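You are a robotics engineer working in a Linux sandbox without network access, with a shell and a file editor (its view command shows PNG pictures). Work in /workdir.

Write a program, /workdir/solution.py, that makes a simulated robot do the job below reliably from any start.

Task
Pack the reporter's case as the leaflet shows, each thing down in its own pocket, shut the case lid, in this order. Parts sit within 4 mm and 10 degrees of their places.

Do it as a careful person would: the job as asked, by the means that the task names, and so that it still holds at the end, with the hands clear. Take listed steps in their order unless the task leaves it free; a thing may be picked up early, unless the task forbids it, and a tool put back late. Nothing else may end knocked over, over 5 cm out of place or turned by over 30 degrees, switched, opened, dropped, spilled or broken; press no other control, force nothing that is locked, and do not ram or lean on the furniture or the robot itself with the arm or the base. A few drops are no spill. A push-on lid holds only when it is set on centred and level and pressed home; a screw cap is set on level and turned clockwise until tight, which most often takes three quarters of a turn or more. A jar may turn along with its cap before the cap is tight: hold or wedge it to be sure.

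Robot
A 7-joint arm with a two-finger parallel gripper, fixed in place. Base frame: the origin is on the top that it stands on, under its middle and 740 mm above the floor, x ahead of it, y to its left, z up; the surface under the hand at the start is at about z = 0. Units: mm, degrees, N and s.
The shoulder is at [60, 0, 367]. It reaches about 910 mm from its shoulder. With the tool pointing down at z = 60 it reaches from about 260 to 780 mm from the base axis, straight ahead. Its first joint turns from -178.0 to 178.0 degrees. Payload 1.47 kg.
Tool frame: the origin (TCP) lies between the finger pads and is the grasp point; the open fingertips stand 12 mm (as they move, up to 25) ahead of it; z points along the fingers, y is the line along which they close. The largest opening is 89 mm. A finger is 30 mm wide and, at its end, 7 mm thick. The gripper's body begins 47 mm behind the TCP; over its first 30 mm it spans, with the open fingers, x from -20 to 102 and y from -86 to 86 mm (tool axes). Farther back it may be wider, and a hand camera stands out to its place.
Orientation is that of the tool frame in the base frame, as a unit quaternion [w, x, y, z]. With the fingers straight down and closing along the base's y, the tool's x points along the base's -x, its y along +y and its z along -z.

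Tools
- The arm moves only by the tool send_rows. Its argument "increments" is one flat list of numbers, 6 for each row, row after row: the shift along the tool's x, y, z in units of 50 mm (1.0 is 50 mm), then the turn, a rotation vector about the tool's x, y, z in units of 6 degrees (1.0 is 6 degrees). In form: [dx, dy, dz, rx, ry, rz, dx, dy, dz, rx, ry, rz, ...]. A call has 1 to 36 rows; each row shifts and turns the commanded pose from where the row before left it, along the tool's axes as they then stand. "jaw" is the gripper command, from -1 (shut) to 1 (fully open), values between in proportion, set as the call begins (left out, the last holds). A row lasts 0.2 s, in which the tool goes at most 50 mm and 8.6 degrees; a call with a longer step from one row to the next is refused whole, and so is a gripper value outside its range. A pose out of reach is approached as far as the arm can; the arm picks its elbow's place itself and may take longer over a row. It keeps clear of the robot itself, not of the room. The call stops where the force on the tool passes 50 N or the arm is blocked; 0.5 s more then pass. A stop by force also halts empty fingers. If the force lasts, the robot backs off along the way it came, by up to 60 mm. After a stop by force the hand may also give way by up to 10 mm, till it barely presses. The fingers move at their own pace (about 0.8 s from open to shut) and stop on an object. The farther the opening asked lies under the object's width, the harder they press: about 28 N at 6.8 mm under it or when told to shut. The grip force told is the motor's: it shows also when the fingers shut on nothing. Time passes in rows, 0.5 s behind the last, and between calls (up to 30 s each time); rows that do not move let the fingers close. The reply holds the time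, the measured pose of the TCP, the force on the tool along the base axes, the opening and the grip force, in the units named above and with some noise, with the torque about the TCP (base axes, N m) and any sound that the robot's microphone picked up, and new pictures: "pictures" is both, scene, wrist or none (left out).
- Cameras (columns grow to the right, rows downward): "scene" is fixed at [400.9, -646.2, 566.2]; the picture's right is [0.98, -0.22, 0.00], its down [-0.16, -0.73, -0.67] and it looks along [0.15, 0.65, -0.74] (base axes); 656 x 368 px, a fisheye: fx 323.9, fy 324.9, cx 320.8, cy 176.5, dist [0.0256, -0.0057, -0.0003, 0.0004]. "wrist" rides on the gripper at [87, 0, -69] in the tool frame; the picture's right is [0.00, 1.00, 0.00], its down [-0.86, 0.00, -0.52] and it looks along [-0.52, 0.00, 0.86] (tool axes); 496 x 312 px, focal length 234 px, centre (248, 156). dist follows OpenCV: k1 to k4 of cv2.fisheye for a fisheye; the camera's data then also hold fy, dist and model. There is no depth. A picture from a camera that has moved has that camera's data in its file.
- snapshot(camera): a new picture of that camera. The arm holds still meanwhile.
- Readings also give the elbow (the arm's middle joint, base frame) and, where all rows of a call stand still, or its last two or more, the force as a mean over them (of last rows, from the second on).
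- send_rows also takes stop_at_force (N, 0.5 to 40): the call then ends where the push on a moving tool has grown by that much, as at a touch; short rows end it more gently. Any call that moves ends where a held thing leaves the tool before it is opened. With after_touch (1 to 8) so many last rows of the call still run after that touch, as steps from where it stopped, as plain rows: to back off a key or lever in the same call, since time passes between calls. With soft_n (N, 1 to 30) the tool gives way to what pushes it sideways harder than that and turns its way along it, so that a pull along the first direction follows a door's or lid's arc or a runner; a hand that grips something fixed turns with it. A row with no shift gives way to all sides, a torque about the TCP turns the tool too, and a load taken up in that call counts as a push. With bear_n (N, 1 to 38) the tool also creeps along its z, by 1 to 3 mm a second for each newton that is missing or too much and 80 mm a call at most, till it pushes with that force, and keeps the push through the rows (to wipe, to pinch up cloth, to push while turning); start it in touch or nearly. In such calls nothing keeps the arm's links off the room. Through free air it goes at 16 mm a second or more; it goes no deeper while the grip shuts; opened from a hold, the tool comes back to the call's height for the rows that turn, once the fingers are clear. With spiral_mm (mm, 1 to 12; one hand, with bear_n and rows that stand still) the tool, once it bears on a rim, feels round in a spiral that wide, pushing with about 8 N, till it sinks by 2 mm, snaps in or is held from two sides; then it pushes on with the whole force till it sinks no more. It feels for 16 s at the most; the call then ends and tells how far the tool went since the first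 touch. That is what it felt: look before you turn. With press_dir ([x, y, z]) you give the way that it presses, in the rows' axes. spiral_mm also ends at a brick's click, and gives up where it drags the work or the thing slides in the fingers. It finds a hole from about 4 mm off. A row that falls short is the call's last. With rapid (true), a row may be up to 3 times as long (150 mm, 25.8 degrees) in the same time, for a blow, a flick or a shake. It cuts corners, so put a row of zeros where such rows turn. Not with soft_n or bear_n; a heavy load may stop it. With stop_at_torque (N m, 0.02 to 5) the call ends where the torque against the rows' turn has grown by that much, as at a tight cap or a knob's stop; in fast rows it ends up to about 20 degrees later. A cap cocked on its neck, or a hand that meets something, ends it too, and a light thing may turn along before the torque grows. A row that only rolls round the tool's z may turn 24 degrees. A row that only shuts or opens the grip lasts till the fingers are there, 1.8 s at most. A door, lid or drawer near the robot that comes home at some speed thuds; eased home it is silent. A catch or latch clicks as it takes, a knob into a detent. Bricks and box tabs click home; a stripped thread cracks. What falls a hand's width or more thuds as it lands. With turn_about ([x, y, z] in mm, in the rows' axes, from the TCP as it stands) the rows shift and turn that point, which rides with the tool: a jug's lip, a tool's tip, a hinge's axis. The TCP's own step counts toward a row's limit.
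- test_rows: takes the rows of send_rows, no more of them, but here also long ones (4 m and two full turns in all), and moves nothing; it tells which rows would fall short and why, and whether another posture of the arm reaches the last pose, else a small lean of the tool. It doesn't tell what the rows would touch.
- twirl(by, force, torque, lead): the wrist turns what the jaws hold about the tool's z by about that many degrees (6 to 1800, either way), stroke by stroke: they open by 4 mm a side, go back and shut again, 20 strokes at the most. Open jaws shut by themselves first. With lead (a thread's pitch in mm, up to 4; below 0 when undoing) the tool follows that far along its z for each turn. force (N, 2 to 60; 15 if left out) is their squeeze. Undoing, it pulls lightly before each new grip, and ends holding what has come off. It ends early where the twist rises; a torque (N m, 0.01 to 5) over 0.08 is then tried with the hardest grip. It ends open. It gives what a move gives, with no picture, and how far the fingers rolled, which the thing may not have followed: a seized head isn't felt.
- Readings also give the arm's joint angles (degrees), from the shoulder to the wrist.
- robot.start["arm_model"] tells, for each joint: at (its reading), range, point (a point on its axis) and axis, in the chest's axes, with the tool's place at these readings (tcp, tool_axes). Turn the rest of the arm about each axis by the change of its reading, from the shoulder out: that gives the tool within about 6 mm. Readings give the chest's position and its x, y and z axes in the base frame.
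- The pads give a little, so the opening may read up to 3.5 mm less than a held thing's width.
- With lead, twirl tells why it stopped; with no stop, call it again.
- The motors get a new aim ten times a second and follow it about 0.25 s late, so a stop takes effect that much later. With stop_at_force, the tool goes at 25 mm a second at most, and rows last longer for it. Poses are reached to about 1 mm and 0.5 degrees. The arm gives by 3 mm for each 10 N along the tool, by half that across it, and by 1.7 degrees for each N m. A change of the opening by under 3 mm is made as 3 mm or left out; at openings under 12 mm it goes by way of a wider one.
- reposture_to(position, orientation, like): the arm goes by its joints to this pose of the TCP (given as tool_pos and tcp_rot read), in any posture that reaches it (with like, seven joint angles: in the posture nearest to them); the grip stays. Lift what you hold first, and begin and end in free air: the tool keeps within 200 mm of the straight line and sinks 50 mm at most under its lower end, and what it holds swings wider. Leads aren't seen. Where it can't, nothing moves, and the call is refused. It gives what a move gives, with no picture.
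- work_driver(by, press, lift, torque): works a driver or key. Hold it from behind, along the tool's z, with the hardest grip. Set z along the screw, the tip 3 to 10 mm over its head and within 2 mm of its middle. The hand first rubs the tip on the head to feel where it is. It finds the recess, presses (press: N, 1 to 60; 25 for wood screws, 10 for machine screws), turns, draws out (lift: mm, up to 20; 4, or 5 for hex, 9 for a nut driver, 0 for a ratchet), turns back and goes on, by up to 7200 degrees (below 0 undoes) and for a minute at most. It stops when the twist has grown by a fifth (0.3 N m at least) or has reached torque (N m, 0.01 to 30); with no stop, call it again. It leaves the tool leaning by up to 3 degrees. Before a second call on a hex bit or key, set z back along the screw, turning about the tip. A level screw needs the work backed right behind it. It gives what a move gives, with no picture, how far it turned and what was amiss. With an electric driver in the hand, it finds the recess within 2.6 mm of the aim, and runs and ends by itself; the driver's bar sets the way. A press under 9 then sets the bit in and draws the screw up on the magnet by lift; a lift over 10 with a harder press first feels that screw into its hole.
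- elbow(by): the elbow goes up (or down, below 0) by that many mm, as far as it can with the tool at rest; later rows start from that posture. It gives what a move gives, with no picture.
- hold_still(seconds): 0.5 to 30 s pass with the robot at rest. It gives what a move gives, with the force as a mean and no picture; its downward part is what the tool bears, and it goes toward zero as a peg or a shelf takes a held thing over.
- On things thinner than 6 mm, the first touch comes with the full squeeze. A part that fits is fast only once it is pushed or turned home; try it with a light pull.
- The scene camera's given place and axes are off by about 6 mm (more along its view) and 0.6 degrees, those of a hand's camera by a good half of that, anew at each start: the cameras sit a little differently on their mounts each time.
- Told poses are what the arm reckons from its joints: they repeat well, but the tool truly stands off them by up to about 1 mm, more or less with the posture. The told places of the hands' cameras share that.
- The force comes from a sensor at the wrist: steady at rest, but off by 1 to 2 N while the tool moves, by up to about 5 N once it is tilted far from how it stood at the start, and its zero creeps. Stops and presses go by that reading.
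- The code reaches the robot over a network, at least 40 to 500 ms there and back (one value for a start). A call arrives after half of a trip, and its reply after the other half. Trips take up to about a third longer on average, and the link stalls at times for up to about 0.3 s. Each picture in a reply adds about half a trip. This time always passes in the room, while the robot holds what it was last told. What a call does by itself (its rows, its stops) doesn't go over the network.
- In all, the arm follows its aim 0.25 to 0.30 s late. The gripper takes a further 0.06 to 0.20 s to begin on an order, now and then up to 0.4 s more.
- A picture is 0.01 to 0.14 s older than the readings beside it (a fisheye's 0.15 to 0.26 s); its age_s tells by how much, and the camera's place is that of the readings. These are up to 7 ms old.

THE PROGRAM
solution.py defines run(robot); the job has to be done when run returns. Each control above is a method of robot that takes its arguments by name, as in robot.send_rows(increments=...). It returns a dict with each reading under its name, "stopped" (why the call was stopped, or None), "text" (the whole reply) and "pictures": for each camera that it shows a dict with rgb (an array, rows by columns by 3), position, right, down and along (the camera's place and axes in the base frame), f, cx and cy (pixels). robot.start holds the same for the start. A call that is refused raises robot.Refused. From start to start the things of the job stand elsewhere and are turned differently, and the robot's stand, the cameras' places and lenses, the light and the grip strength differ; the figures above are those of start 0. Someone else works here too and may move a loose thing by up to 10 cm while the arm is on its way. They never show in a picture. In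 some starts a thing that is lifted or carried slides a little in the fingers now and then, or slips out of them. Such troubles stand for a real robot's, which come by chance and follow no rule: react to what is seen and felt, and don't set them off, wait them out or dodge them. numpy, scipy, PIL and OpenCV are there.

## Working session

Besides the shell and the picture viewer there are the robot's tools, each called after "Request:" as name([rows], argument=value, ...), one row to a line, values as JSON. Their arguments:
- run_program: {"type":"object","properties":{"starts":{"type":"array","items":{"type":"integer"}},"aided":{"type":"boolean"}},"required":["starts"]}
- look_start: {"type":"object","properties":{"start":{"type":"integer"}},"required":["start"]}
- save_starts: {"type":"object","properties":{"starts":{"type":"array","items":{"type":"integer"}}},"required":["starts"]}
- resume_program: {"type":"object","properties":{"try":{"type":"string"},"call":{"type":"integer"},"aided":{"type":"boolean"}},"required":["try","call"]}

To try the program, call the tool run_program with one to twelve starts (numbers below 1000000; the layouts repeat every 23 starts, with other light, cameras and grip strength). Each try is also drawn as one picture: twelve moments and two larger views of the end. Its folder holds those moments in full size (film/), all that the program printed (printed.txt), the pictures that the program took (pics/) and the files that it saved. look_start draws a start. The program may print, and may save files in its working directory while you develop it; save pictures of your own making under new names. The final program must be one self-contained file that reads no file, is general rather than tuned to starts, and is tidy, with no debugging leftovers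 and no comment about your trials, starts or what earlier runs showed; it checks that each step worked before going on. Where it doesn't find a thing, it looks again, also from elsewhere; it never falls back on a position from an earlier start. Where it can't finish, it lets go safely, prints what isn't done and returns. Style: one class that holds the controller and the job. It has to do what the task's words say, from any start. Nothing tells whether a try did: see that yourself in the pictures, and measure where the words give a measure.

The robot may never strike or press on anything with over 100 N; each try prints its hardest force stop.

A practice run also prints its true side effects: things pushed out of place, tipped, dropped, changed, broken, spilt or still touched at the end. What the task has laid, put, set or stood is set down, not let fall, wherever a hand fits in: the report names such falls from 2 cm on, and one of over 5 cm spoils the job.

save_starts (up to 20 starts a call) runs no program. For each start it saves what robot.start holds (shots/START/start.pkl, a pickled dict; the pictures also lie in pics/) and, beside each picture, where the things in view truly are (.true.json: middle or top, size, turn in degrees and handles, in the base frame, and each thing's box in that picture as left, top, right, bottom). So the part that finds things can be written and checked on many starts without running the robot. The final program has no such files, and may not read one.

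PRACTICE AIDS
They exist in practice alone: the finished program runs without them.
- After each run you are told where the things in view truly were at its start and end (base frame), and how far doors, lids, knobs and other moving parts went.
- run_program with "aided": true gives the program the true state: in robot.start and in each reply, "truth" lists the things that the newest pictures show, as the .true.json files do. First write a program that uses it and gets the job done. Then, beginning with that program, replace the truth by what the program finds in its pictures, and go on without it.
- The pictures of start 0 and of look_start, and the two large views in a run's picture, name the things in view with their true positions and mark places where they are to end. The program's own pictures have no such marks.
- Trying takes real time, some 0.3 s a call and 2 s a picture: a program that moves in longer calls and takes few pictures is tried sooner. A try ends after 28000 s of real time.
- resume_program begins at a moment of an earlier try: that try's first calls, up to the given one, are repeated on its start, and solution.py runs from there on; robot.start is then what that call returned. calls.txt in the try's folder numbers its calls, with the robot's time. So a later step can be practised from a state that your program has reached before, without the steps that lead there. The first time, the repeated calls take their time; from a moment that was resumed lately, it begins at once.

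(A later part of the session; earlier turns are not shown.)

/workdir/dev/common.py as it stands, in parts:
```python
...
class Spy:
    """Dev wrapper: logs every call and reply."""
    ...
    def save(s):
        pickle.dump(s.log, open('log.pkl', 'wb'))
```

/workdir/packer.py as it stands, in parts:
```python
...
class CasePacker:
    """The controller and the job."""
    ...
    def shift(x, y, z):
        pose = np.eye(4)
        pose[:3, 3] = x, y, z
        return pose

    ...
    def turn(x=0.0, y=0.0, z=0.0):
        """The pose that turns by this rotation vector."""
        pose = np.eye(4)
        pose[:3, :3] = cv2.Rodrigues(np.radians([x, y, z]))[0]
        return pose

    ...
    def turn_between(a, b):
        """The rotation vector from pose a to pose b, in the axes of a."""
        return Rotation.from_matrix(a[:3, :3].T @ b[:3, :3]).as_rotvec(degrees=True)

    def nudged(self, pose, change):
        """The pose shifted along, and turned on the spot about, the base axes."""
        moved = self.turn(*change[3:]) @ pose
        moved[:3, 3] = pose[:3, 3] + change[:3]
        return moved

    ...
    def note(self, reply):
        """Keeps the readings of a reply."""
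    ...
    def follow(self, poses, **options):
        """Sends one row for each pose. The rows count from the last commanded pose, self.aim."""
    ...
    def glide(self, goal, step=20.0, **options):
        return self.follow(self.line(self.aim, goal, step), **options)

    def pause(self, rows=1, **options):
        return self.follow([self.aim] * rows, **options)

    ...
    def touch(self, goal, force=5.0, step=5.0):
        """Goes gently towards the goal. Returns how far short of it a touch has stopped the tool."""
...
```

```bash
cd /workdir && cat src/70_plan.py src/99_tail.py dev/full.py dev/common.py build.sh ed.py sy.sh off.py; ls runs | tail -30
```

```text
    # ------------------------------------------------------------------ planning grasps

    @lru_cache(maxsize=None)
    def holds(self, kind):
        """The ways to hold a part: the tool's poses in the part's frame, the widths, and costs for a weak hold.

        A long box can also be held askew, by its edges, which is good enough to fetch it from far away.
        """
        shape, size = SHAPES[kind]
        tools, widths, costs = [], [], []
        for yaw in [0] if size[0] == size[1] else [0, 180] if size[0] > 60 else [0, 90]:
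            length, width = size[1::-1] if yaw == 90 else size[:2]
            x, z = np.meshgrid(np.arange(1 - length / 2, length / 2, 2.0) if shape == "box" else [0.0],
                               np.arange(1 - size[2] / 2, size[2] / 2 - 0.5))
            face = np.c_[x.ravel(), np.zeros(x.size), z.ravel()]
            if shape == "round":
                face = face[np.interp(face[:, 2], *self.profile(kind).T) > width / 2 - 0.6]
            for pitch in np.arange(-180, 180, 7.5):
                turn = self.turn(y=pitch) @ self.turn(x=180)
                across, _, ahead = (face @ turn[:3, :3]).T
                for aside, depth in product(np.arange(-40, 41, 4), np.arange(-24, 16, 1.5)):
                    touch = self.ramp(np.abs(across - aside), 15, 10) * self.ramp(np.abs(depth - 15 - ahead), 15, 11)
                    extent = touch.sum() if shape == "round" else np.sqrt(2 * touch.sum())
                    if extent > 6:
                        lever = abs(touch @ face[:, np.argmax(size)]) / touch.sum() * (max(size) > 60)
                        costs.append(120 / extent + 0.15 * lever + 0.25 * abs(touch @ across / touch.sum() - aside))
                        tools.append(self.turn(z=yaw) @ turn @ self.shift(aside, 0, depth - self.tip(width - 1.5)))
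                        widths.append(width)
        tools, widths, costs = np.array(tools), np.array(widths), np.array(costs)
        found = [(tools, widths, costs)]
        for roll in (-28, -21, -14, -7, 7, 14, 21, 28) if size[0] > 60 else ():
            width = 2 * self.half_height(kind, self.turn(x=90 - abs(roll)))
            found.append((self.turn(x=roll) @ tools, 0 * widths + width, costs + 15 + abs(roll)))
        return [np.concatenate(column) for column in zip(*found)]

    def twins(self, kind, pose):
        """The poses in which the part fills the same space and looks the same."""
        shape, size = SHAPES[kind]
        if shape == "round":
            towards = pose[2, :2] if abs(pose[2, 2]) < 0.99 else self.case[:3, 0] @ pose[:3, :2]
            pose = pose @ self.turn(z=np.degrees(np.arctan2(towards[1], towards[0])))
        step = 10 if shape == "round" else 90 if size[0] == size[1] else 180 if size[0] < 60 else 360
        return np.array([pose @ self.turn(z=yaw) for yaw in range(0, 360, step)])

    def seat(self, pocket):
        """The pose of a part in its pocket: grille, dots and red button point along the case's y."""
        size = SHAPES[pocket.kind][1]
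        turn = self.turn(x=-90) if size[2] > 100 else self.turn(z=90) if size[0] > 60 else np.eye(4)
        return self.case @ self.shift(pocket.x, pocket.y, pocket.floor + self.half_height(pocket.kind, turn)) @ turn

    @staticmethod
    def lean_cost(cosine, steepest):
        lean = np.degrees(np.arccos(np.clip(cosine, -1, 1))) / steepest
        return np.where(lean < 1, 20 * lean ** 2 + 5 * lean, np.inf)

    def access(self, thing, poses, holds, opening, floors, steepest):
        """For each hold, the least cost of having the hand on the part at one of these poses, and which."""
        tools = (poses[None] @ holds[:, None]).reshape(-1, 4, 4)
        costs = self.lean_cost(-tools[:, 2, 2], steepest)
        obstacles = self.obstacles(but=thing)
        balls = self.hand_balls(opening)
        balls[balls[:, 3] > 7, 3] += 2

        def charge(cost_of):
            live = np.flatnonzero(np.isfinite(costs))
            if len(live):
                costs[live] += cost_of(tools[live])

        def tightness(room, least):
            return np.where(room > least, 25 / np.maximum(room, 0.1) - 25 / 8, np.inf)

        def reach(some):
            arm = self.postures(some)
            free = arm.usable & (self.arm_room(arm.elbow, arm.wrist, obstacles) > 8)
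            return np.where(free, 6 * self.ramp(arm.span, 610, 645) + 6 * self.ramp(arm.joints[:, 3], 150, 175)
                            + 6 * self.ramp(arm.joints[:, 5], 25, 0), np.inf)

        def way_in(some):
            ways = [some @ self.shift(0, 0, -back) for back in (0, 20, APPROACH)] + [self.shift(0, 0, 45) @ some]
            return tightness(np.min([self.hand_room(way, balls, obstacles, 8.0) for way in ways], axis=0), 0.7)

        for barred in self.barred:
            alike = (tools[:, :3, :3] * barred[:3, :3]).sum((1, 2)) > 2.5
            costs += 30 * (alike & (norm(tools[:, :3, 3] - barred[:3, 3], axis=1) < 30))
        charge(lambda some: np.where(self.hand_room(some, self.finger_balls(opening - 6), floors) > 1.2, 0, np.inf))
        charge(lambda some: np.where(self.hand_room(some, balls, obstacles + floors, 1.0) > 0.7, 0, np.inf))
        charge(reach)
        charge(lambda some: 0.1 * reach(some @ self.shift(0, 0, -APPROACH)) + 0.1 * reach(self.shift(0, 0, 80) @ some))
        charge(way_in)
        costs = costs.reshape(len(holds), len(poses))
        return costs.min(1), costs.argmin(1)

    def plan(self, thing, targets, pocket=None):
        """The best hold for taking a thing to one of the target poses, or None."""
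        floors, steepest = self.ground(), 46 if pocket else 62
        if not len(targets):
            return None
        if thing is self.held:
            hold = inv(thing.grip)
            (cost,), (where,) = self.access(thing, targets, hold[None], thing.width + RELEASE,
                                            floors + self.foam(pocket), steepest + 8)
            return Record(hold=hold, target=targets[where], pocket=pocket) if cost < np.inf else None
        holds, widths, costs = self.holds(thing.kind)
        sources = self.twins(thing.kind, thing.pose)
        bounds = costs.copy()
        for poses, limit in ((sources, 62), (targets, steepest)):
            bounds += self.lean_cost((-poses[:, 2, :3] @ holds[:, :3, 2].T).max(0), limit)
        best = Record(cost=np.inf)
        for width in np.intersect1d(widths, SHAPES[thing.kind][1] if pocket else widths):
            order = [i for i in np.argsort(bounds) if widths[i] == width and bounds[i] < np.inf]
            size = 6000 // max(len(sources), len(targets))
            for batch in (np.array(order[first:first + size]) for first in range(0, len(order), size)):
                if bounds[batch[0]] > best.cost - 1:
                    break
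                put, where = self.access(thing, targets, holds[batch], width + RELEASE, floors + self.foam(pocket), steepest)
                batch, where, put = (values[put < np.inf] for values in (batch, where, put))
                for margin, penalty in ((10, 0), (5, 5)) if len(batch) else ():
                    take, which = self.access(thing, sources, holds[batch], width + margin,
                                              floors + self.foam(thing.pocket), 62)
                    total = costs[batch] + put + take + penalty
                    i = total.argmin()
                    if total[i] < best.cost:
                        best = Record(cost=total[i], hold=holds[batch[i]], width=width, opening=width + margin,
                                      source=sources[which[i]], target=targets[where[i]], pocket=pocket)
        return best if best.cost < np.inf else None

    def plan_to_pocket(self, thing, pocket):
        seat = self.seat(pocket)
        upright = thing.kind == "microphone" or thing.pose[2, 2] > 0.7 or thing is self.held
        return self.plan(thing, self.twins(thing.kind, seat), pocket) if upright else None

    def free_spots(self, thing, away):
        """A few places on the board for a thing, free and in easy reach, the best first."""
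        x, y = np.meshgrid(np.arange(-20, 131, 15.0), [side * y for side in (-1, 1) for y in range(190, 371, 15)])
        spots = self.carry(self.board, np.c_[x.ravel(), y.ravel(), np.full(x.size, BOARD_TOP)])
        room = np.min([self.distance(solid, spots + 10 * UP) for solid in self.scenery(but=thing)], axis=0)
        way, reach = (norm((spots - point)[:, :2], axis=1) for point in (thing.pose[:3, 3], self.shoulder))
        merit = (np.minimum(room, 45 + max(SHAPES[thing.kind][1]) / 3) - 0.03 * way - 100 * (way < away)
                 - 0.3 * np.maximum(np.abs(reach - 510) - 130, 0))
        for _ in range(4):
            spot = spots[merit.argmax()]
            merit[norm(spots - spot, axis=1) < 60] = -np.inf
            yield spot

    def poses_at(self, thing, spot, turn):
        """The poses, all round, in which a thing can rest at a spot on the board without touching another."""
        middle = self.shift(*spot + UP * self.half_height(thing.kind, turn))
        poses = np.array([middle @ self.turn(z=yaw) @ turn for yaw in range(0, 360, 15)])
        balls = self.part_balls(thing.kind, np.eye(4))
        feet = self.carry(inv(self.board) @ poses, 0.7 * balls[:, :3])[..., :2]
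        on_board = (np.abs(feet) < np.divide(BOARD_SIZE, 2)).all((1, 2))
        return poses[on_board & (self.hand_room(poses, balls, self.scenery(but=thing)) > 14)]

    def plan_to_board(self, thing, away=0.0):
        """A plan to set a thing down on the free board: upright, or else lying so that it can then be stood up."""
        upright, *lying = [turn for turn, _ in self.rests(thing.kind)]
        for spot in self.free_spots(thing, away):
            plan = self.plan(thing, self.poses_at(thing, spot, upright))
            if plan:
                return plan
        for spot, turn in product(self.free_spots(thing, max(away, 60)), lying):
            for pose in sorted(self.poses_at(thing, spot, turn), key=lambda pose: pose[:3, 2] @ spot)[:12:2]:
                plan = self.plan(thing, self.twins(thing.kind, pose))
                laid = Record(kind=thing.kind, pose=pose, pocket=None)
                if plan and self.plan(laid, self.poses_at(thing, spot, upright)):
                    return plan
        return None



def run(robot):
    CasePacker(robot).do_job()
NAME={'field recorder':'recorder','interview microphone':'microphone','teal battery pack':'battery','green spare cell':'cell','barrel adaptor':'adaptor','red card wallet':'red wallet','blue card wallet':'blue wallet','white card wallet':'white wallet','gaffer tape roll':'tape','purple earphone pod':'pod','yellow wind muff':'muff','news cube':'cube'}
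def run(robot):
    import io, contextlib, re, copy
    robot = Spy(robot); p = CasePacker(robot); t0 = _time.time(); p.dbg = {}; out = io.StringIO(); states = {}
    nm = p.next_move
    def next_move(pocket):
        states[len(robot.log) - 1] = (p.case, p.board, p.mount, [(t.kind, t.pose, t.level, p.pockets.index(t.pocket) if 0 else [i for i, q in enumerate(p.pockets) if q is t.pocket]) for t in p.things], list(p.barred))
        return nm(pocket)
    p.next_move = next_move
    try:
        with contextlib.redirect_stdout(out):
            p.do_job()
    except Exception:
        out.write(traceback.format_exc())
    finally:
        robot.save(); pickle.dump((p.board, p.mount), open('cal2.pkl', 'wb')); pickle.dump(p.dbg.get('rec'), open('rec.pkl', 'wb')); pickle.dump(states, open('states.pkl', 'wb'))
        text = out.getvalue(); open('say.txt', 'w').write(text); L = text.strip().split('\n')
        print('; '.join(l[:60] for l in L[:-2] if re.search('REFIND|LOST|NO |REFUSED|refind|tap [3-9]|passed|blocked', l))[:900]); print('\n'.join(L[-2:]))
        print('END t=%.0f calls=%d real=%.0f takes=%d retaps=%d' % (robot.t, len(robot.log), _time.time() - t0, text.count('] take '), len(re.findall('tap [1-9]', text))))

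import pickle, time as _time, traceback
class Spy:
    """Dev wrapper: logs every call and reply."""
    def __init__(s, robot):
        s._r = robot; s.start = robot.start; s.Refused = robot.Refused; s.log = [('start', {}, robot.start)]; s.truth = robot.start.get('truth'); s.t = 0
    def __getattr__(s, name):
        f = getattr(s._r, name)
        def g(**kw):
            r = f(**kw); s.log.append((name, kw, r))
            if r.get('truth'): s.truth = r['truth']
            s.t = r.get('time', s.t)
            if r.get('stopped'): print('  #%d STOP' % (len(s.log) - 1), name, r['stopped'][8:].replace('the force on the tool changed by as much as was asked','touch')[:70].split(';')[0], r.get('contact_force'))
            for l in r['text'].split('\n'):
                if 'sound' in l or 'heard' in l: print('  #%d' % (len(s.log) - 1), l)
            return r
        return g
    def save(s):
        pickle.dump(s.log, open('log.pkl', 'wb'))
#!/bin/bash
# usage: build.sh [dev tail]   (no argument: final, DEV lines stripped)
cd /workdir
cat src/[0-8]*.py > packer.py
if [ -n "$1" ]; then cat packer.py dev/common.py "$1" > solution.py; else cat packer.py src/99_tail.py | grep -v '# DEV$' > solution.py; fi
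python3 -m py_compile solution.py
def sub(f,a,b,n=1):
    s=open('/workdir/src/'+f).read(); assert a in s,(f,a); open('/workdir/src/'+f,'w').write(s.replace(a,b) if n==0 else s.replace(a,b,n))
#!/bin/bash
# sy.sh RUNDIR from to
grep -v 'STOP.*row [0-9]*: touch' runs/$1/say.txt | awk -v a=$2 -v b=$3 '{ if (match($0,/[0-9]+/)) {n=substr($0,RSTART,RLENGTH)+0; if (n>=a && n<=b) print} }' | cut -c1-${4:-150}
"""offline helpers"""
import pickle,glob,os,time
os.system('cd /workdir; cat src/[0-8]*.py > packer.py')
from packer import *
from mont import mont
np.set_printoptions(suppress=True,linewidth=200)
def load(run,cal=True):
    log=pickle.load(open(run+'/log.pkl','rb'))
    p=CasePacker(Record(start=log[0][2]));views=[];truth={}
    for i,(n,kw,r) in enumerate(log):
        if 'tool_pos' in r: p.note(r)
        for t in r.get('truth') or []: truth[(t['name'],tuple(t['centre']))]=t
        if 'wrist' in (r.get('pictures') or {}):
            v=p.make_view(r['pictures']['wrist']);v.rgb=r['pictures']['wrist']['rgb'];v.i=i;v.truth=r.get('truth');views.append(v)
    if cal:
        if os.path.exists(run+'/cal2.pkl'): p.case,p.mount=pickle.load(open(run+'/cal2.pkl','rb'));p.board=p.case
        else:
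            p.case=p.fit_case(p.spot_case(views[0]),views[:1],(4,3,2,2))[0];p.calibrate(views[:4]);pickle.dump((p.case,p.mount),open(run+'/cal2.pkl','wb'))
    p.log=log
    return p,views,list(truth.values())
def wire(p,v,solids,s=2,im=None,col=(0,255,255)):
    if im is None: im=cv2.resize(v.rgb[:,:,::-1],None,fx=s,fy=s,interpolation=cv2.INTER_CUBIC)
    for so in solids:
        if so.round:
            a=np.linspace(0,2*np.pi,25);L=[np.c_[np.cos(a),np.sin(a),a*0+z] for z in (-1,1)]
        else:
            q=np.array([(-1,-1),(-1,1),(1,1),(1,-1),(-1,-1)]);L=[np.c_[q,np.full(5,z)] for z in (-1,1)]+[np.array([(*c,-1),(*c,1)]) for c in q[:4]]
        for l in L:
            P=p.carry(so.pose,l*so.half)
            if (p.carry(inv(v.told),P)[:,2]<20).any(): continue
            u=(p.project(v,P)+.5)*s-.5
            cv2.polylines(im,[np.round(u*16).astype(np.int32)],False,col,1,cv2.LINE_AA,4)
    return im
SURVEYS=sorted(glob.glob('/workdir/runs/00[67]_start*'),key=lambda r:int(r.split('start')[1]))
NAME={'field recorder':'recorder','interview microphone':'microphone','teal battery pack':'battery','green spare cell':'cell','barrel adaptor':'adaptor','red card wallet':'red wallet','blue card wallet':'blue wallet','white card wallet':'white wallet','gaffer tape roll':'tape','purple earphone pod':'pod','yellow wind muff':'muff','news cube':'cube'}
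007_start4
007_start5
007_start9
008_start3
009_start0
010_start0
011_start0
011_start1
011_start12
011_start3
012_start0
012_start10
012_start12
012_start14
012_start17
012_start19
012_start2
012_start20
012_start21
012_start22
012_start5
012_start7
013_start13
013_start15
013_start2
013_start4
013_start5
013_start6
013_start7
013_start8
```

```bash
cd /workdir && ls runs/013_start13 runs/013_start15 && sed -n 185,205p runs/013_start13/calls.txt | cut -c1-220; cat t_grip.py t_h.py t_plan2.py
```

```text
runs/013_start13:
calls.txt
film
film.png
pics
printed.txt
solution.py

runs/013_start15:
calls.txt
film
film.png
pics
printed.txt
solution.py
185 388.0 s send_rows
186 389.1 s send_rows
187 393.6 s send_rows
188 394.7 s send_rows
189 396.4 s send_rows
190 397.4 s send_rows
191 400.5 s send_rows
192 402.9 s reposture_to
193 404.6 s send_rows
194 405.8 s send_rows
195 408.5 s send_rows
196 409.9 s send_rows
197 411.8 s send_rows
198 413.4 s reposture_to
199 414.4 s send_rows
200 415.9 s reposture_to
201 416.8 s send_rows
202 419.1 s reposture_to
203 420.1 s send_rows
204 422.5 s reposture_to
205 423.4 s send_rows
from off import *
import collections,sys
from multiprocessing import Pool
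D=pickle.load(open('v/holds.pkl','rb'))
p,_,_=load('runs/013_start5');p.say=lambda *a:p.dbg.__setitem__('s',a);p.rec=lambda *a:0
def one(j):
    d=D[j];h=d.held[0];out=[]
    if not h.truth: return out
    p.mount,p.board,p.case=d.mount,d.board,h.case;k=d.kind
    q=d.seen.copy()
    if abs(q[2,2])>.9999:
        if k=='muff': q[2,3]=33
        q=p.fit_part(k,q,[d.sview],(5,3,2),[],np.eye(6)[[0,1,5]])
    g=inv(d.tool)@q;g[1,3]=0;c=(inv(h.view.tool)@[*h.truth['centre'],1])[:3]
    askew=k in('battery','recorder') and abs(g[1,1])<.995
    if askew: return out
    p.things=[Record(kind=a,pose=b,pocket=c_) for a,b,c_ in h.things];p.tool,p.opening=h.view.tool,h.view.opening
    slid=norm((g[:3,3]-c)[[0,2]])>2
    for tag,off in (('real' if slid else 'none',(0,0,0)),('s2',(0,0,2)),('s5',(0,0,5)),('s9',(0,0,9)))[:1 if slid else 4 if j%3==0 else 1]:
        p.held=Record(kind=k,grip=inv(p.tool)@p.shift(*off)@p.tool@g,width=min(SHAPES[k][1],key=lambda w:abs(w-p.opening)) if k!='muff' else 40)
        p.check_grip(h.view);e=p.held.grip[:3,3]-c;ew=p.tool[:3,:3]@e;ax=np.cross(p.tool[:3,1],UP)
        out.append((tag,k,d.run,h.view.i,ew@ax,ew[2],norm(p.turn_between(g,p.held.grip)),(p.tool[:3,:3]@(g[:3,3]-c))@ax,p.dbg['s'][-1].round(2)))
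    return out
if __name__=='__main__':
    with Pool(2) as P: R=sum(P.map(one,range(len(D))),[])
    for tag in ('none','real','s2','s5','s9'):
        A=np.array([r[4:8] for r in R if r[0]==tag]);print(tag,len(A),'rms x,z,turn,nominal x',np.sqrt((A**2).mean(0)).round(2),'n>1.2:',(abs(A[:,0])>1.2).sum())
        for r in [r for r in R if r[0]==tag and (abs(r[4])>1.4 or abs(r[5])>2.4 or r[6]>2)][:7]: print('   ',*r[1:4],np.round(r[4:8],1),r[8])
"""t_h.py RUN idx..: crops of recorded fits"""
from off import *
from t_dbg import crop
import sys
ims=[]
for arg in sys.argv[1:]:
    r,idx=arg.split(':');r='runs/'+r
    p,V,T=load(r);R=pickle.load(open(r+'/rec.pkl','rb'));V={v.i:v for v in V}
    for i in map(int,idx.split(',')):
        x=[x for x in R if x[3]==i][-1];ims.append(crop(p,V[i],x[1],x[2],380))
mont(ims,4,1,'v/a.png')
"""t_plan2.py RUN[:state idx].. : plays the fill logic offline from a saved state"""
from off import *
import sys
from multiprocessing import Pool
def desc(p,pl):
    a,b=pl.source@pl.hold,pl.target@pl.hold
    return '%.0f(t%.0f/%.0f%s)'%(pl.cost,p.angle(-a[:3,2],UP),p.angle(-b[:3,2],UP),' narrow' if pl.opening-pl.width<6 else '')
def state(arg):
    r,_,i=arg.partition(':');r='runs/'+r
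    p=CasePacker(Record(start=pickle.load(open(r+'/log.pkl','rb'))[0][2]))
    S=pickle.load(open(r+'/states.pkl','rb'));i=int(i) if i else min(S)
    p.case,p.board,p.mount,things,p.barred=S[i]
    for k,po,l,pk in things:
        t=Record(kind=k,pose=po,level=l,pocket=p.pockets[pk[0]] if pk else None,views=[]);p.things.append(t)
        if pk: t.pocket.thing=t
    return p
def play(p):
    s='';t0=time.time()
    for step in p.steps:
      for pk in step+step:
        for _ in range(6):
            if pk.thing: break
            t1=time.time();t,pl=p.next_move(pk);d=time.time()-t1
            if not pl: s+='NONE:'+pk.kind+' ';break
            if not pl.pocket or pl.cost>25 or d>8: s+=('' if pl.pocket else 'STAGE ' if pl.target[2,2]>.5 or t.kind=='microphone' else 'LAY ')+t.kind[:4]+desc(p,pl)+('[%.0fs] '%d if d>8 else ' ')
            t.pose=pl.target
            if pl.pocket: t.pocket,pk.thing=pk,t
    return s+'%.0fs'%(time.time()-t0)
def one(arg): return arg+' '+play(state(arg))
if __name__=='__main__':
    with Pool(2) as P:
        for s in P.imap(one,sys.argv[1:]): print(s,flush=True)
```

```bash
cd /workdir && ./sy.sh 013_start7 0 130 200
```

```text
[7] case [385.22, -234.89] 0.08 mount [-1.19, 5.22, 1.35] [0.19, 0.26, -0.26] 0.98 4
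[33]  case [-0.05, 0.03] -0.01 0.98 184
[33] search 12 missing []
[33] take battery cost 7.78 to pocket lean 0.0 0.0
[36]  seen [-0.1, -0.92, 0.0] -0.03 score 0.66 1.0
[39]  grip 23.9 [-0.5, 1.5, 1.6]
  #40 STOP send_rows in row 5: the held thing left the tool [0.1, -0.1, -0.2]
[40]  LOST 0.0
[41] REFIND battery
[52]  case [0.24, 0.15] -0.08 0.98 370
[52] search 5 missing []
[52]  found [([74.4, -290.3, 25.0], 0, False)]
[52] take battery cost 7.78 to pocket lean 0.0 0.0
[55]  seen [1.49, -1.03, 0.0] -1.24 score 0.72 1.0
[58]  grip 23.9 [-0.1, 0.6, 0.8]
[61]  in hand None [0.0, -0.03, 1.59] [0.0, -0.46, -0.0] [0.69, 0.74, 0.74, 0.45]
[61]  case [0.15, -0.25] -0.0 0.96 99
[63]  tap 0 off [-0.69, 0.27, 9.91] [-0.7, 0.9, -0.8] 23.9
[64]  in hand None [0.0, -0.17, -0.0] [0.0, 0.0, 0.0] [0.87, 0.76, 0.76, 0.6]
[64]  in hand 48.0 [-1.01, -0.07, -4.16] [0.0, 0.0, 0.0] [0.57, 0.51, 0.56, 0.52]
[67]  tap 1 off [-0.11, -0.1, 15.57] [0.0, -0.3, -1.1] 23.9
[68]  in hand None [-0.03, 0.0, 4.89] [0.0, 0.34, 0.0] [0.6, 0.75, 0.76, 0.75]
[68]  in hand 48.0 [-0.18, -0.01, 1.1] [0.0, 0.0, 0.0] [0.63, 0.56, 0.53, 0.53]
[71]  tap 2 off [-0.2, 0.07, 13.57] [-1.3, 1.2, 0.1] 23.9
[72]  in hand None [-0.03, 0.03, 3.69] [0.0, 0.76, 0.0] [0.62, 0.73, 0.73, 0.73]
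[72]  in hand 48.0 [0.02, 0.04, -0.5] [0.0, 0.0, 0.0] [0.61, 0.5, 0.52, 0.55]
[75]  tap 3 off [0.8, -1.71, 14.57] [0.0, -0.5, -1.6] 23.9
[76]  in hand None [-0.03, -0.0, 4.29] [-0.0, 1.44, 0.0] [0.61, 0.72, 0.72, 0.72]
[76]  in hand 48.0 [0.03, -0.02, 0.0] [0.0, 0.0, -0.0] [0.61, 0.49, 0.52, 0.56]
[79]  tap 4 off [-0.15, 1.43, 12.57] [-0.3, -0.5, -1.5] 23.9
[80]  in hand None [-0.03, 0.02, 4.1] [0.0, 1.87, 0.0] [0.6, 0.72, 0.73, 0.73]
[80]  in hand 48.0 [-0.02, 0.07, -2.0] [-0.0, 0.0, -0.0] [0.55, 0.45, 0.54, 0.46]
[83]  tap 5 off [-0.62, -1.04, 15.67] [0.2, 0.1, -1.2] 23.9
[84]  in hand None [-0.04, -0.07, 6.09] [-0.0, 2.3, -0.0] [0.55, 0.69, 0.69, 0.69]
[84]  in hand 48.0 [0.05, -0.04, 1.4] [-0.0, 0.0, -0.0] [0.59, 0.51, 0.5, 0.5]
[87]  tap 6 off [1.22, 0.5, 16.77] [0.0, 0.2, -1.2] 23.9
[88]  in hand None [-0.03, -0.08, 4.41] [-0.0, 1.87, -0.0] [0.59, 0.71, 0.71, 0.71]
[88]  in hand 48.0 [0.86, -0.07, 2.71] [-0.0, 0.0, -0.0] [0.74, 0.71, 0.71, 0.71]
[91]  tap 7 off [-1.11, 0.52, 9.37] [-0.5, 0.8, -0.8] 23.9
[92]  in hand None [-0.0, -0.04, -0.0] [0.0, 0.0, 0.0] [0.8, 0.78, 0.78, 0.62]
[92]  in hand 48.0 [-0.78, 0.01, -4.71] [-0.0, -6.84, -0.0] [0.53, 0.5, 0.54, 0.48]
[95]  tap 8 off [0.84, -0.73, 10.94] [-1.3, 0.8, 1.8] 23.9
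[96]  in hand None [0.0, -0.03, 0.0] [0.0, 0.0, 0.0] [0.51, 0.44, 0.49, 0.49]
[96]  in hand 48.0 [0.33, 0.05, -3.33] [0.0, 0.0, 0.0] [0.47, 0.4, 0.4, 0.46]
[100]  in hand None [-0.74, -0.11, 5.84] [0.0, 3.93, 0.0] [0.46, 0.41, 0.45, 0.47]
[102]  tap 0 off [-0.46, -0.28, 5.64] [-0.4, 0.2, -0.4] 23.9
[105]  seen [1.37, 0.19, 0.0] -0.28 score 0.72 1.0
[105] take battery cost 7.77 to pocket lean 0.0 0.0
[108]  seen [1.47, -0.33, 0.0] 0.09 score 0.7 1.0
[111]  grip 23.9 [0.8, -0.1, 1.1]
[114]  in hand None [-0.0, -0.13, 3.4] [-0.0, 1.99, -0.0] [0.35, 0.38, 0.44, 0.39]
[114]  case [-0.35, -0.1] 0.03 0.96 100
[116]  tap 0 off [0.63, 0.71, 12.32] [-0.1, 0.2, -1.4] 23.9
[117]  in hand None [-0.0, -0.04, 0.0] [0.0, 0.0, 0.0] [0.51, 0.47, 0.47, 0.5]
[117]  in hand 48.0 [4.94, 0.02, -1.93] [0.0, -1.59, -0.0] [0.4, 0.76, 0.55, 0.77]
[120]  tap 1 off [0.45, 0.7, 10.49] [0.0, 0.2, -1.3] 23.9
[121]  in hand None [0.0, 0.03, -0.0] [0.0, 0.0, 0.0] [0.92, 0.82, 0.82, 0.6]
[121]  in hand 48.0 [-0.37, 0.09, -3.82] [0.0, 0.0, 0.0] [0.58, 0.5, 0.43, 0.53]
[124]  tap 2 off [0.54, 0.94, 14.11] [0.5, 0.7, -1.6] 23.9
[125]  in hand None [0.04, -0.03, 4.19] [-0.0, 0.51, -0.0] [0.58, 0.77, 0.77, 0.77]
[125]  in hand 48.0 [-0.04, 0.01, -0.1] [0.0, 0.0, 0.0] [0.58, 0.5, 0.52, 0.5]
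[128]  tap 3 off [-0.33, -0.42, 15.31] [0.3, 0.0, -1.9] 23.9
[129]  in hand None [0.04, -0.05, 4.21] [0.0, 0.7, 0.0] [0.58, 0.75, 0.75, 0.76]
[129]  in hand 48.0 [0.05, -0.02, 0.9] [0.0, 0.0, 0.0] [0.61, 0.55, 0.54, 0.58]
```

```bash
cd /workdir && ls runs/013_start13/pics | sed -n 1,400p | grep png | sed -n 50,75p | tr '\n' ' '; cat > dev/exp3.py <<'EOF'
def run(robot):
    robot = Spy(robot); p = CasePacker.__new__(CasePacker); p.robot = robot; p.note(robot.start); p.aim = p.tool.copy()
    def show(tag):
        r = p.pause(2, pictures='both')
        print(tag, r['tool_pos'], r['contact_force'], r['torque'], r['grip_width'], [(t['name'][:9], t.get('centre') or t.get('top'), t.get('turn') or t.get('yaw_deg')) for t in r.get('truth') or [] if 'blue' in t['name'] or 'board' in t['name']])
    print(p.tool.round(2)); show('start')
    for i in range(6):
        p.glide(p.shift(0, 0, 6) @ p.aim, 3); show('up')
    robot.save()
EOF
./build.sh dev/exp3.py
```

```text
1062_wrist.png 1065_wrist.png 1069_wrist.png 1072_wrist.png 1074_wrist.png 1076_wrist.png 1078_wrist.png 107_wrist.png 1080_wrist.png 1084_wrist.png 1088_wrist.png 1092_wrist.png 1094_wrist.png 1098_wrist.png 1100_wrist.png 1103_wrist.png 1105_wrist.png 1107_wrist.png 1109_wrist.png 1111_wrist.png 1113_wrist.png 1116_wrist.png 1118_wrist.png 1120_wrist.png 1122_wrist.png 1124_wrist.png 
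```

Request:
resume_program(try="013_start13", call=196, aided=true)

```text
start 13: the program ran to its end; ended at 426 s after 13 calls; force stops 0; side effects: rk blue is still touched; picture: runs/014_start13/film.png
truly, at the start (base frame, mm): field recorder middle [746.0, 21.0, 25.0], turned 174.0 degrees; interview microphone middle [671.0, -135.0, 26.0], turned 135.0 degrees; teal battery pack middle [727.0, -106.0, 25.0], turned -67.0 degrees; green spare cell middle [690.0, -35.0, 35.0], turned 177.0 degrees; green spare cell middle [644.0, -243.0, 35.0], turned -174.0 degrees; green spare cell middle [557.0, -109.0, 35.0], turned -145.0 degrees; barrel adaptor middle [299.0, 193.0, 36.0], turned -91.0 degrees; barrel adaptor middle [226.0, 219.0, 40.0], turned 135.0 degrees; barrel adaptor middle [332.0, 320.0, 36.0], turned 55.0 degrees; red card wallet middle [372.0, 380.0, 31.0], turned -92.0 degrees; blue card wallet middle [225.0, 269.0, 36.0], turned -47.0 degrees; white card wallet middle [276.0, 400.0, 31.0], turned -93.0 degrees; gaffer tape roll middle [361.0, 268.0, 23.0], turned -114.0 degrees; purple earphone pod middle [226.0, 372.0, 23.0], turned -151.0 degrees; yellow wind muff middle [457.0, 344.0, 33.0], turned 98.0 degrees; news cube middle [170.0, 327.0, 27.0], turned 104.0 degrees
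truly, at the end (base frame, mm): field recorder middle [614.0, 85.0, 64.0], turned 135.0 degrees; interview microphone middle [507.0, 29.0, 61.0], turned 135.0 degrees; teal battery pack middle [570.0, 42.0, 64.0], turned 135.0 degrees; green spare cell middle [502.0, 91.0, 61.0], turned 57.0 degrees; green spare cell middle [522.0, 112.0, 61.0], turned -173.0 degrees; green spare cell middle [543.0, 134.0, 61.0], turned -117.0 degrees; green spare cell middle [565.0, 155.0, 61.0], turned -76.0 degrees; barrel adaptor middle [507.0, 150.0, 64.0], turned -61.0 degrees; barrel adaptor middle [535.0, 177.0, 64.0], turned -15.0 degrees; barrel adaptor middle [478.0, 120.0, 64.0], turned 15.0 degrees; red card wallet middle [374.0, 378.0, 63.0], turned -92.0 degrees; blue card wallet middle [225.0, 267.0, 67.0], turned -45.0 degrees; white card wallet middle [511.0, 208.0, 67.0], turned -45.0 degrees; gaffer tape roll middle [362.0, 267.0, 51.0], turned -114.0 degrees; purple earphone pod middle [227.0, 370.0, 60.0], turned -151.0 degrees; yellow wind muff middle [458.0, 342.0, 61.0], turned 98.0 degrees
[[ 7.000e-01  7.000e-01 -1.000e-01  2.264e+02]
 [ 7.000e-01 -7.100e-01 -9.000e-02  2.712e+02]
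 [-1.300e-01 -1.000e-02 -9.900e-01  6.840e+01]
 [ 0.000e+00  0.000e+00  0.000e+00  1.000e+00]]
start [226.4, 271.1, 68.4] [0.4, 1.0, -0.1] [-0.01, 0.01, 0.25] 12.0 [('blue card', [225.0, 269.0, 31.0], None)]
up [226.3, 270.9, 68.6] [3.8, 5.2, -17.1] [0.07, -0.02, 0.29] 12.0 [('blue card', [225.0, 269.0, 31.0], None)]
up [225.7, 269.8, 74.1] [-0.9, -1.0, -22.5] [-0.02, -0.01, 0.26] 12.0 [('blue card', [224.0, 267.0, 36.0], None)]
up [226.9, 270.9, 87.0] [1.5, 0.5, -22.6] [0.04, -0.07, 0.23] 12.0 [('blue card', [225.0, 268.0, 49.0], None)]
up [226.5, 270.4, 92.7] [0.4, 0.0, -22.3] [0.03, -0.14, 0.25] 12.0 [('blue card', [225.0, 268.0, 55.0], None)]
up [226.8, 270.4, 98.6] [2.5, -1.2, -22.6] [-0.05, -0.12, 0.42] 12.3 [('blue card', [225.0, 268.0, 61.0], None)]
up [226.7, 270.2, 104.8] [3.2, -0.7, -22.8] [-0.07, -0.1, 0.41] 12.3 [('blue card', [225.0, 267.0, 67.0], None)]
```

```bash
cd /workdir
cat > dev/exp3.py <<'EOF'
def run(robot):
    robot = Spy(robot); p = CasePacker.__new__(CasePacker); p.robot = robot; p.note(robot.start); p.aim = p.tool.copy()
    def show(tag, pic='none'):
        r = p.pause(2, pictures=pic)
        print(tag, r['tool_pos'], round(p.turn_between(t0, p.tool)[2], 2), r['contact_force'], r['torque'], r['grip_width'], [(t['name'][:9], t.get('centre')) for t in r.get('truth') or [] if 'blue' in t['name'] or 'pod' in t['name']] if pic != 'none' else '')
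        return r
    t0 = p.tool.copy(); r = show('start')
    for i in range(8):
        start = p.aim
        short = p.touch(p.shift(0, 0, 24) @ p.aim, 7, 3)
        r = show('up short %.1f' % short)
        if not short: break
        p.glide(p.nudged(p.aim, (0, 0, -3, 0, 0, np.clip(6 * r['torque'][2], -1.5, 1.5))))
        show('turned')
    show('end', 'wrist')
    robot.save()
EOF
./build.sh dev/exp3.py
```

```text
(no output)
```

Request:
resume_program(try="013_start13", call=196, aided=true)

```text
start 13: the program ran to its end; ended at 449 s after 34 calls; force stops 0; side effects: rk blue is still touched; picture: runs/015_start13/film.png
truly, at the start (base frame, mm): field recorder middle [746.0, 21.0, 25.0], turned 174.0 degrees; interview microphone middle [671.0, -135.0, 26.0], turned 135.0 degrees; teal battery pack middle [727.0, -106.0, 25.0], turned -67.0 degrees; green spare cell middle [690.0, -35.0, 35.0], turned 177.0 degrees; green spare cell middle [644.0, -243.0, 35.0], turned -174.0 degrees; green spare cell middle [557.0, -109.0, 35.0], turned -145.0 degrees; barrel adaptor middle [299.0, 193.0, 36.0], turned -91.0 degrees; barrel adaptor middle [226.0, 219.0, 40.0], turned 135.0 degrees; barrel adaptor middle [332.0, 320.0, 36.0], turned 55.0 degrees; red card wallet middle [372.0, 380.0, 31.0], turned -92.0 degrees; blue card wallet middle [225.0, 269.0, 36.0], turned -47.0 degrees; white card wallet middle [276.0, 400.0, 31.0], turned -93.0 degrees; gaffer tape roll middle [361.0, 268.0, 23.0], turned -114.0 degrees; purple earphone pod middle [226.0, 372.0, 23.0], turned -151.0 degrees; yellow wind muff middle [457.0, 344.0, 33.0], turned 98.0 degrees; news cube middle [170.0, 327.0, 27.0], turned 104.0 degrees
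truly, at the end (base frame, mm): field recorder middle [612.0, 87.0, 49.0], turned 135.0 degrees; interview microphone middle [506.0, 31.0, 45.0], turned 135.0 degrees; teal battery pack middle [568.0, 44.0, 49.0], turned 135.0 degrees; green spare cell middle [500.0, 93.0, 43.0], turned 56.0 degrees; green spare cell middle [521.0, 114.0, 43.0], turned -173.0 degrees; green spare cell middle [542.0, 135.0, 43.0], turned -118.0 degrees; green spare cell middle [563.0, 157.0, 43.0], turned -76.0 degrees; barrel adaptor middle [505.0, 152.0, 44.0], turned -61.0 degrees; barrel adaptor middle [533.0, 179.0, 44.0], turned -15.0 degrees; barrel adaptor middle [477.0, 122.0, 44.0], turned 15.0 degrees; red card wallet middle [372.0, 380.0, 31.0], turned -92.0 degrees; blue card wallet middle [225.0, 269.0, 31.0], turned -45.0 degrees; white card wallet middle [509.0, 210.0, 45.0], turned -45.0 degrees; gaffer tape roll middle [361.0, 268.0, 23.0], turned -114.0 degrees; purple earphone pod middle [226.0, 372.0, 23.0], turned -151.0 degrees; yellow wind muff middle [457.0, 344.0, 33.0], turned 98.0 degrees
start [226.4, 271.1, 68.4] 0.0 [0.4, 1.0, -0.1] [-0.01, 0.01, 0.25] 12.0 
  #2 STOP send_rows in row 2: touch [0.4, 0.9, 0.0]
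up short 24.0 [226.4, 271.2, 68.4] -0.25 [0.2, 0.1, 0.0] [-0.02, -0.02, 0.29] 12.0 
turned [226.5, 271.2, 68.4] -0.77 [-2.1, -1.8, 9.4] [-0.06, 0.01, -0.23] 12.0 
  #6 STOP send_rows in row 3: touch [-0.1, 0.6, 0.1]
up short 21.0 [226.5, 271.1, 68.4] -0.77 [-0.5, 0.5, 0.2] [-0.05, -0.06, -0.25] 12.0 
turned [226.4, 271.3, 68.4] -0.23 [-1.5, -2.1, 8.8] [-0.09, 0.06, 0.28] 12.0 
  #10 STOP send_rows in row 3: touch [0.5, 0.4, 0.1]
up short 21.0 [226.4, 271.3, 68.4] -0.12 [0.2, 0.6, -0.2] [-0.07, 0.01, 0.3] 12.0 
turned [226.4, 271.3, 68.4] -0.59 [-1.0, -0.5, 7.7] [-0.07, 0.07, -0.22] 12.0 
  #14 STOP send_rows in row 3: touch [0.2, 0.8, -0.2]
up short 21.0 [226.5, 271.3, 68.4] -0.74 [-0.4, 0.5, 0.1] [-0.02, -0.06, -0.25] 12.0 
turned [226.5, 271.3, 68.3] -0.24 [0.1, -1.1, 8.0] [-0.1, 0.03, 0.27] 12.0 
  #18 STOP send_rows in row 3: touch [0.4, 0.2, -0.1]
up short 21.0 [226.5, 271.3, 68.4] -0.24 [0.3, 0.4, -0.1] [-0.03, -0.03, 0.31] 12.0 
turned [226.5, 271.3, 68.3] -0.6 [-1.5, -0.6, 7.9] [-0.02, 0.0, -0.26] 12.0 
  #22 STOP send_rows in row 3: touch [-0.3, 0.9, -0.2]
up short 21.1 [226.5, 271.2, 68.3] -0.6 [-0.5, 0.3, -0.1] [-0.01, -0.05, -0.25] 12.0 
turned [226.5, 271.3, 68.3] -0.13 [-0.7, -1.6, 8.0] [0.08, -0.14, 0.23] 12.0 
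  #26 STOP send_rows in row 3: touch [0.2, 0.6, -0.1]
up short 21.0 [226.5, 271.3, 68.3] -0.13 [1.6, 2.0, -0.1] [-0.05, 0.0, 0.24] 12.0 
turned [226.6, 271.3, 68.3] -0.61 [-0.7, 0.0, 8.1] [-0.03, 0.06, -0.26] 12.0 
  #30 STOP send_rows in row 3: touch [0.3, 1.0, -0.1]
up short 21.0 [226.6, 271.2, 68.3] -0.61 [1.0, 2.6, 0.0] [-0.06, 0.02, -0.22] 12.0 
turned [226.6, 271.2, 68.3] -0.25 [-0.2, -0.3, 8.2] [-0.12, 0.02, 0.2] 12.0 
end [226.6, 271.2, 68.3] -0.25 [-0.1, 0.1, 7.8] [-0.1, 0.0, 0.19] 12.0 [('blue card', [225.0, 269.0, 31.0]), ('purple ea', [226.0, 372.0, 23.0])]
```

```bash
cd /workdir && cat > dev/exp3.py <<'EOF'
def run(robot):
    robot = Spy(robot); p = CasePacker.__new__(CasePacker); p.robot = robot; p.note(robot.start); p.aim = p.tool.copy()
    def show(tag, pic='none'):
        r = p.pause(2, pictures=pic)
        print(tag, r['tool_pos'], p.turn_between(t0, p.tool).round(1), r['contact_force'], r['torque'], r['grip_width'], [(t['name'][:9], t.get('centre')) for t in r.get('truth') or [] if 'blue' in t['name'] or 'pod' in t['name']] if pic != 'none' else '')
        return r
    t0 = p.tool.copy(); r = show('start')
    p.glide(p.nudged(p.aim, (0, 0, 0, 0, 0, 2.9 * r['torque'][2]))); show('nulled')
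    p.glide(p.nudged(p.aim, (0, 0, 3.5, 0, 0, 0))); show('pull')
    for name, ax in (('twist', (0, 0, 2)), ('rock x', (4, 0, 0)), ('rock x', (8, 0, 0)), ('rock y', (0, 3, 0))):
        a = p.aim
        p.follow([a @ p.turn(*np.multiply(ax, s)) for s in (1, 0, -1, 0) * 3]); show(name, 'wrist')
        p.glide(p.shift(0, 0, 3.5 - (p.aim - p.tool)[2, 3]) @ p.aim); show('pull')
    robot.save()
EOF
./build.sh dev/exp3.py
```

```text
(no output)
```

Request:
resume_program(try="013_start13", call=196, aided=true)

```text
start 13: the program ran to its end; ended at 441 s after 21 calls; force stops 0; side effects: rk blue is still touched; picture: runs/016_start13/film.png
truly, at the start (base frame, mm): field recorder middle [746.0, 21.0, 25.0], turned 174.0 degrees; interview microphone middle [671.0, -135.0, 26.0], turned 135.0 degrees; teal battery pack middle [727.0, -106.0, 25.0], turned -67.0 degrees; green spare cell middle [690.0, -35.0, 35.0], turned 177.0 degrees; green spare cell middle [644.0, -243.0, 35.0], turned -174.0 degrees; green spare cell middle [557.0, -109.0, 35.0], turned -145.0 degrees; barrel adaptor middle [299.0, 193.0, 36.0], turned -91.0 degrees; barrel adaptor middle [226.0, 219.0, 40.0], turned 135.0 degrees; barrel adaptor middle [332.0, 320.0, 36.0], turned 55.0 degrees; red card wallet middle [372.0, 380.0, 31.0], turned -92.0 degrees; blue card wallet middle [225.0, 269.0, 36.0], turned -47.0 degrees; white card wallet middle [276.0, 400.0, 31.0], turned -93.0 degrees; gaffer tape roll middle [361.0, 268.0, 23.0], turned -114.0 degrees; purple earphone pod middle [226.0, 372.0, 23.0], turned -151.0 degrees; yellow wind muff middle [457.0, 344.0, 33.0], turned 98.0 degrees; news cube middle [170.0, 327.0, 27.0], turned 104.0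 degrees
truly, at the end (base frame, mm): field recorder middle [612.0, 87.0, 49.0], turned 135.0 degrees; interview microphone middle [506.0, 30.0, 44.0], turned 135.0 degrees; teal battery pack middle [568.0, 44.0, 49.0], turned 135.0 degrees; green spare cell middle [500.0, 93.0, 43.0], turned 56.0 degrees; green spare cell middle [521.0, 114.0, 43.0], turned -173.0 degrees; green spare cell middle [542.0, 135.0, 43.0], turned -118.0 degrees; green spare cell middle [563.0, 156.0, 43.0], turned -76.0 degrees; barrel adaptor middle [505.0, 152.0, 44.0], turned -61.0 degrees; barrel adaptor middle [533.0, 179.0, 44.0], turned -15.0 degrees; barrel adaptor middle [477.0, 122.0, 44.0], turned 15.0 degrees; red card wallet middle [372.0, 380.0, 31.0], turned -92.0 degrees; blue card wallet middle [225.0, 269.0, 35.0], turned -45.0 degrees; white card wallet middle [509.0, 210.0, 45.0], turned -45.0 degrees; gaffer tape roll middle [361.0, 268.0, 23.0], turned -114.0 degrees; purple earphone pod middle [226.0, 372.0, 23.0], turned -151.0 degrees; yellow wind muff middle [457.0, 344.0, 33.0], turned 98.0 degrees
start [226.4, 271.1, 68.4] [0. 0. 0.] [0.4, 1.2, 0.0] [-0.03, 0.0, 0.25] 12.0 
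nulled [226.4, 271.1, 68.4] [-0.  -0.  -0.3] [0.1, 0.6, 0.1] [-0.07, 0.0, 0.1] 12.0 
pull [226.4, 271.1, 68.6] [-0.  -0.  -0.3] [1.8, 2.8, -8.7] [-0.03, -0.01, 0.06] 12.0 
twist [226.3, 270.8, 69.1] [ 0.1  0.  -0.8] [1.5, 2.7, -9.3] [0.01, 0.0, -0.06] 12.0 [('blue card', [225.0, 269.0, 31.0]), ('purple ea', [226.0, 372.0, 23.0])]
pull [226.2, 270.8, 69.3] [-0.3  0.  -0.5] [1.8, 2.7, -9.4] [-0.05, 0.0, 0.01] 12.0 
rock x [226.5, 270.9, 72.1] [-0.4 -0.4 -0.4] [0.9, -0.3, -3.0] [-0.16, 0.0, 0.11] 12.0 [('blue card', [225.0, 268.0, 33.0]), ('purple ea', [226.0, 372.0, 23.0])]
pull [226.5, 270.8, 72.2] [-0.3 -0.2 -0.4] [1.7, 2.1, -9.3] [-0.14, 0.01, 0.12] 12.0 
rock x [227.2, 271.0, 76.0] [-0.4 -0.4 -0.5] [2.2, 1.2, -0.9] [-0.15, -0.1, 0.04] 12.0 [('blue card', [225.0, 268.0, 33.0]), ('purple ea', [226.0, 372.0, 23.0])]
pull [227.3, 270.9, 76.1] [-0.1 -0.4 -0.5] [3.4, 4.6, -10.1] [-0.03, -0.05, 0.05] 12.0 
rock y [226.8, 270.8, 78.7] [-0.  -0.4 -0.4] [1.2, 1.8, -4.8] [-0.04, -0.09, 0.0] 12.0 [('blue card', [225.0, 269.0, 34.0]), ('purple ea', [226.0, 372.0, 23.0])]
pull [226.8, 270.7, 78.9] [-0.  -0.4 -0.4] [2.5, 3.3, -12.2] [0.01, -0.08, 0.0] 12.0
```

```bash
cd /workdir && cat > dev/exp3.py <<'EOF'
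def run(robot):
    robot = Spy(robot); p = CasePacker.__new__(CasePacker); p.robot = robot; p.note(robot.start); p.aim = p.tool.copy()
    def show(tag, pic='none'):
        r = p.pause(2, pictures=pic)
        print(tag, r['tool_pos'], p.turn_between(t0, p.tool).round(1), r['contact_force'], r['torque'], r['grip_width'], [(t['name'][:4], t.get('centre')[2]) for t in r.get('truth') or [] if 'blue' in t['name'] or 'pod' in t['name']] if pic != 'none' else '')
        return r
    t0 = p.tool.copy(); r = show('start')
    for pull in (3, 6, 6, 9, 9, 12, 12, 15, 15, 18, 18, 20, 20):
        f, t = np.array(r['contact_force']), np.array(r['torque'])
        p.glide(p.nudged(p.aim, np.r_[0.12 * f[:2], 0.3 * (pull + f[2]), 2 * t])); r = show('pull %d' % pull, 'wrist')
    robot.save()
EOF
./build.sh dev/exp3.py
```

```text
(no output)
```

Request:
resume_program(try="013_start13", call=196, aided=true)

```text
start 13: the program ran to its end; ended at 441 s after 27 calls; force stops 0; side effects: rk blue is still touched; picture: runs/017_start13/film.png
truly, at the start (base frame, mm): field recorder middle [746.0, 21.0, 25.0], turned 174.0 degrees; interview microphone middle [671.0, -135.0, 26.0], turned 135.0 degrees; teal battery pack middle [727.0, -106.0, 25.0], turned -67.0 degrees; green spare cell middle [690.0, -35.0, 35.0], turned 177.0 degrees; green spare cell middle [644.0, -243.0, 35.0], turned -174.0 degrees; green spare cell middle [557.0, -109.0, 35.0], turned -145.0 degrees; barrel adaptor middle [299.0, 193.0, 36.0], turned -91.0 degrees; barrel adaptor middle [226.0, 219.0, 40.0], turned 135.0 degrees; barrel adaptor middle [332.0, 320.0, 36.0], turned 55.0 degrees; red card wallet middle [372.0, 380.0, 31.0], turned -92.0 degrees; blue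 card wallet middle [225.0, 269.0, 36.0], turned -47.0 degrees; white card wallet middle [276.0, 400.0, 31.0], turned -93.0 degrees; gaffer tape roll middle [361.0, 268.0, 23.0], turned -114.0 degrees; purple earphone pod middle [226.0, 372.0, 23.0], turned -151.0 degrees; yellow wind muff middle [457.0, 344.0, 33.0], turned 98.0 degrees; news cube middle [170.0, 327.0, 27.0], turned 104.0 degrees
truly, at the end (base frame, mm): field recorder middle [612.0, 87.0, 49.0], turned 135.0 degrees; interview microphone middle [506.0, 31.0, 45.0], turned 135.0 degrees; teal battery pack middle [568.0, 44.0, 49.0], turned 135.0 degrees; green spare cell middle [500.0, 93.0, 43.0], turned 56.0 degrees; green spare cell middle [521.0, 114.0, 43.0], turned -173.0 degrees; green spare cell middle [542.0, 135.0, 43.0], turned -118.0 degrees; green spare cell middle [563.0, 156.0, 43.0], turned -76.0 degrees; barrel adaptor middle [505.0, 152.0, 44.0], turned -61.0 degrees; barrel adaptor middle [533.0, 179.0, 44.0], turned -15.0 degrees; barrel adaptor middle [477.0, 122.0, 44.0], turned 15.0 degrees; red card wallet middle [372.0, 380.0, 31.0], turned -92.0 degrees; blue card wallet middle [225.0, 269.0, 42.0], turned -45.0 degrees; white card wallet middle [509.0, 210.0, 45.0], turned -45.0 degrees; gaffer tape roll middle [361.0, 268.0, 23.0], turned -114.0 degrees; purple earphone pod middle [226.0, 372.0, 23.0], turned -151.0 degrees; yellow wind muff middle [457.0, 344.0, 33.0], turned 98.0 degrees
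start [226.4, 271.1, 68.4] [0. 0. 0.] [0.4, 1.2, 0.0] [-0.03, 0.0, 0.25] 12.0 
pull 3 [226.4, 271.2, 68.5] [-0.1 -0.  -0.2] [0.5, 0.8, -3.6] [0.16, -0.17, 0.12] 12.0 [('blue', 31.0), ('purp', 23.0)]
pull 6 [226.4, 271.2, 68.8] [-0.2  0.1 -0.4] [1.2, 1.8, -3.3] [-0.15, 0.09, 0.08] 12.0 [('blue', 31.0), ('purp', 23.0)]
pull 6 [226.3, 271.3, 69.4] [-0.2  0.1 -0.4] [0.7, 0.6, -2.3] [-0.2, 0.14, 0.06] 12.0 [('blue', 32.0), ('purp', 23.0)]
pull 9 [226.3, 271.4, 69.7] [-0.1 -0.  -0.6] [1.4, 2.0, -10.0] [0.15, -0.15, -0.13] 12.0 [('blue', 32.0), ('purp', 23.0)]
pull 9 [226.4, 271.2, 70.6] [-0.2 -0.2 -0.5] [1.7, 1.8, -8.9] [-0.03, -0.02, -0.02] 12.0 [('blue', 33.0), ('purp', 23.0)]
pull 12 [226.2, 271.1, 72.1] [-0.4 -0.1 -0.5] [-1.6, -1.9, -7.5] [-0.06, 0.0, -0.02] 12.0 [('blue', 34.0), ('purp', 23.0)]
pull 12 [226.0, 271.4, 72.4] [-0.8 -0.3 -0.4] [-2.5, -1.0, -8.7] [-0.02, 0.01, -0.02] 12.0 [('blue', 35.0), ('purp', 23.0)]
pull 15 [226.2, 271.4, 75.5] [-0.8 -0.2 -0.5] [0.7, 0.6, -7.0] [-0.09, 0.01, -0.01] 12.0 [('blue', 38.0), ('purp', 23.0)]
pull 15 [226.2, 271.2, 75.7] [-0.7 -0.2 -0.5] [1.7, 2.4, -12.7] [-0.02, -0.03, -0.01] 12.0 [('blue', 38.0), ('purp', 23.0)]
pull 18 [226.2, 271.2, 76.0] [-0.7 -0.2 -0.5] [1.9, 2.6, -17.5] [0.05, -0.05, -0.01] 12.0 [('blue', 38.0), ('purp', 23.0)]
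pull 18 [226.1, 271.3, 76.2] [-0.7 -0.2 -0.5] [1.6, 2.3, -16.6] [0.05, -0.07, 0.0] 12.0 [('blue', 39.0), ('purp', 23.0)]
pull 20 [226.3, 271.4, 77.7] [-0.8 -0.2 -0.4] [-1.9, -2.2, -14.1] [-0.01, -0.06, 0.0] 12.0 [('blue', 40.0), ('purp', 23.0)]
pull 20 [226.1, 271.2, 79.7] [-0.8 -0.2 -0.5] [-0.5, -1.0, -17.5] [-0.02, 0.01, 0.0] 12.0 [('blue', 42.0), ('purp', 23.0)]
```

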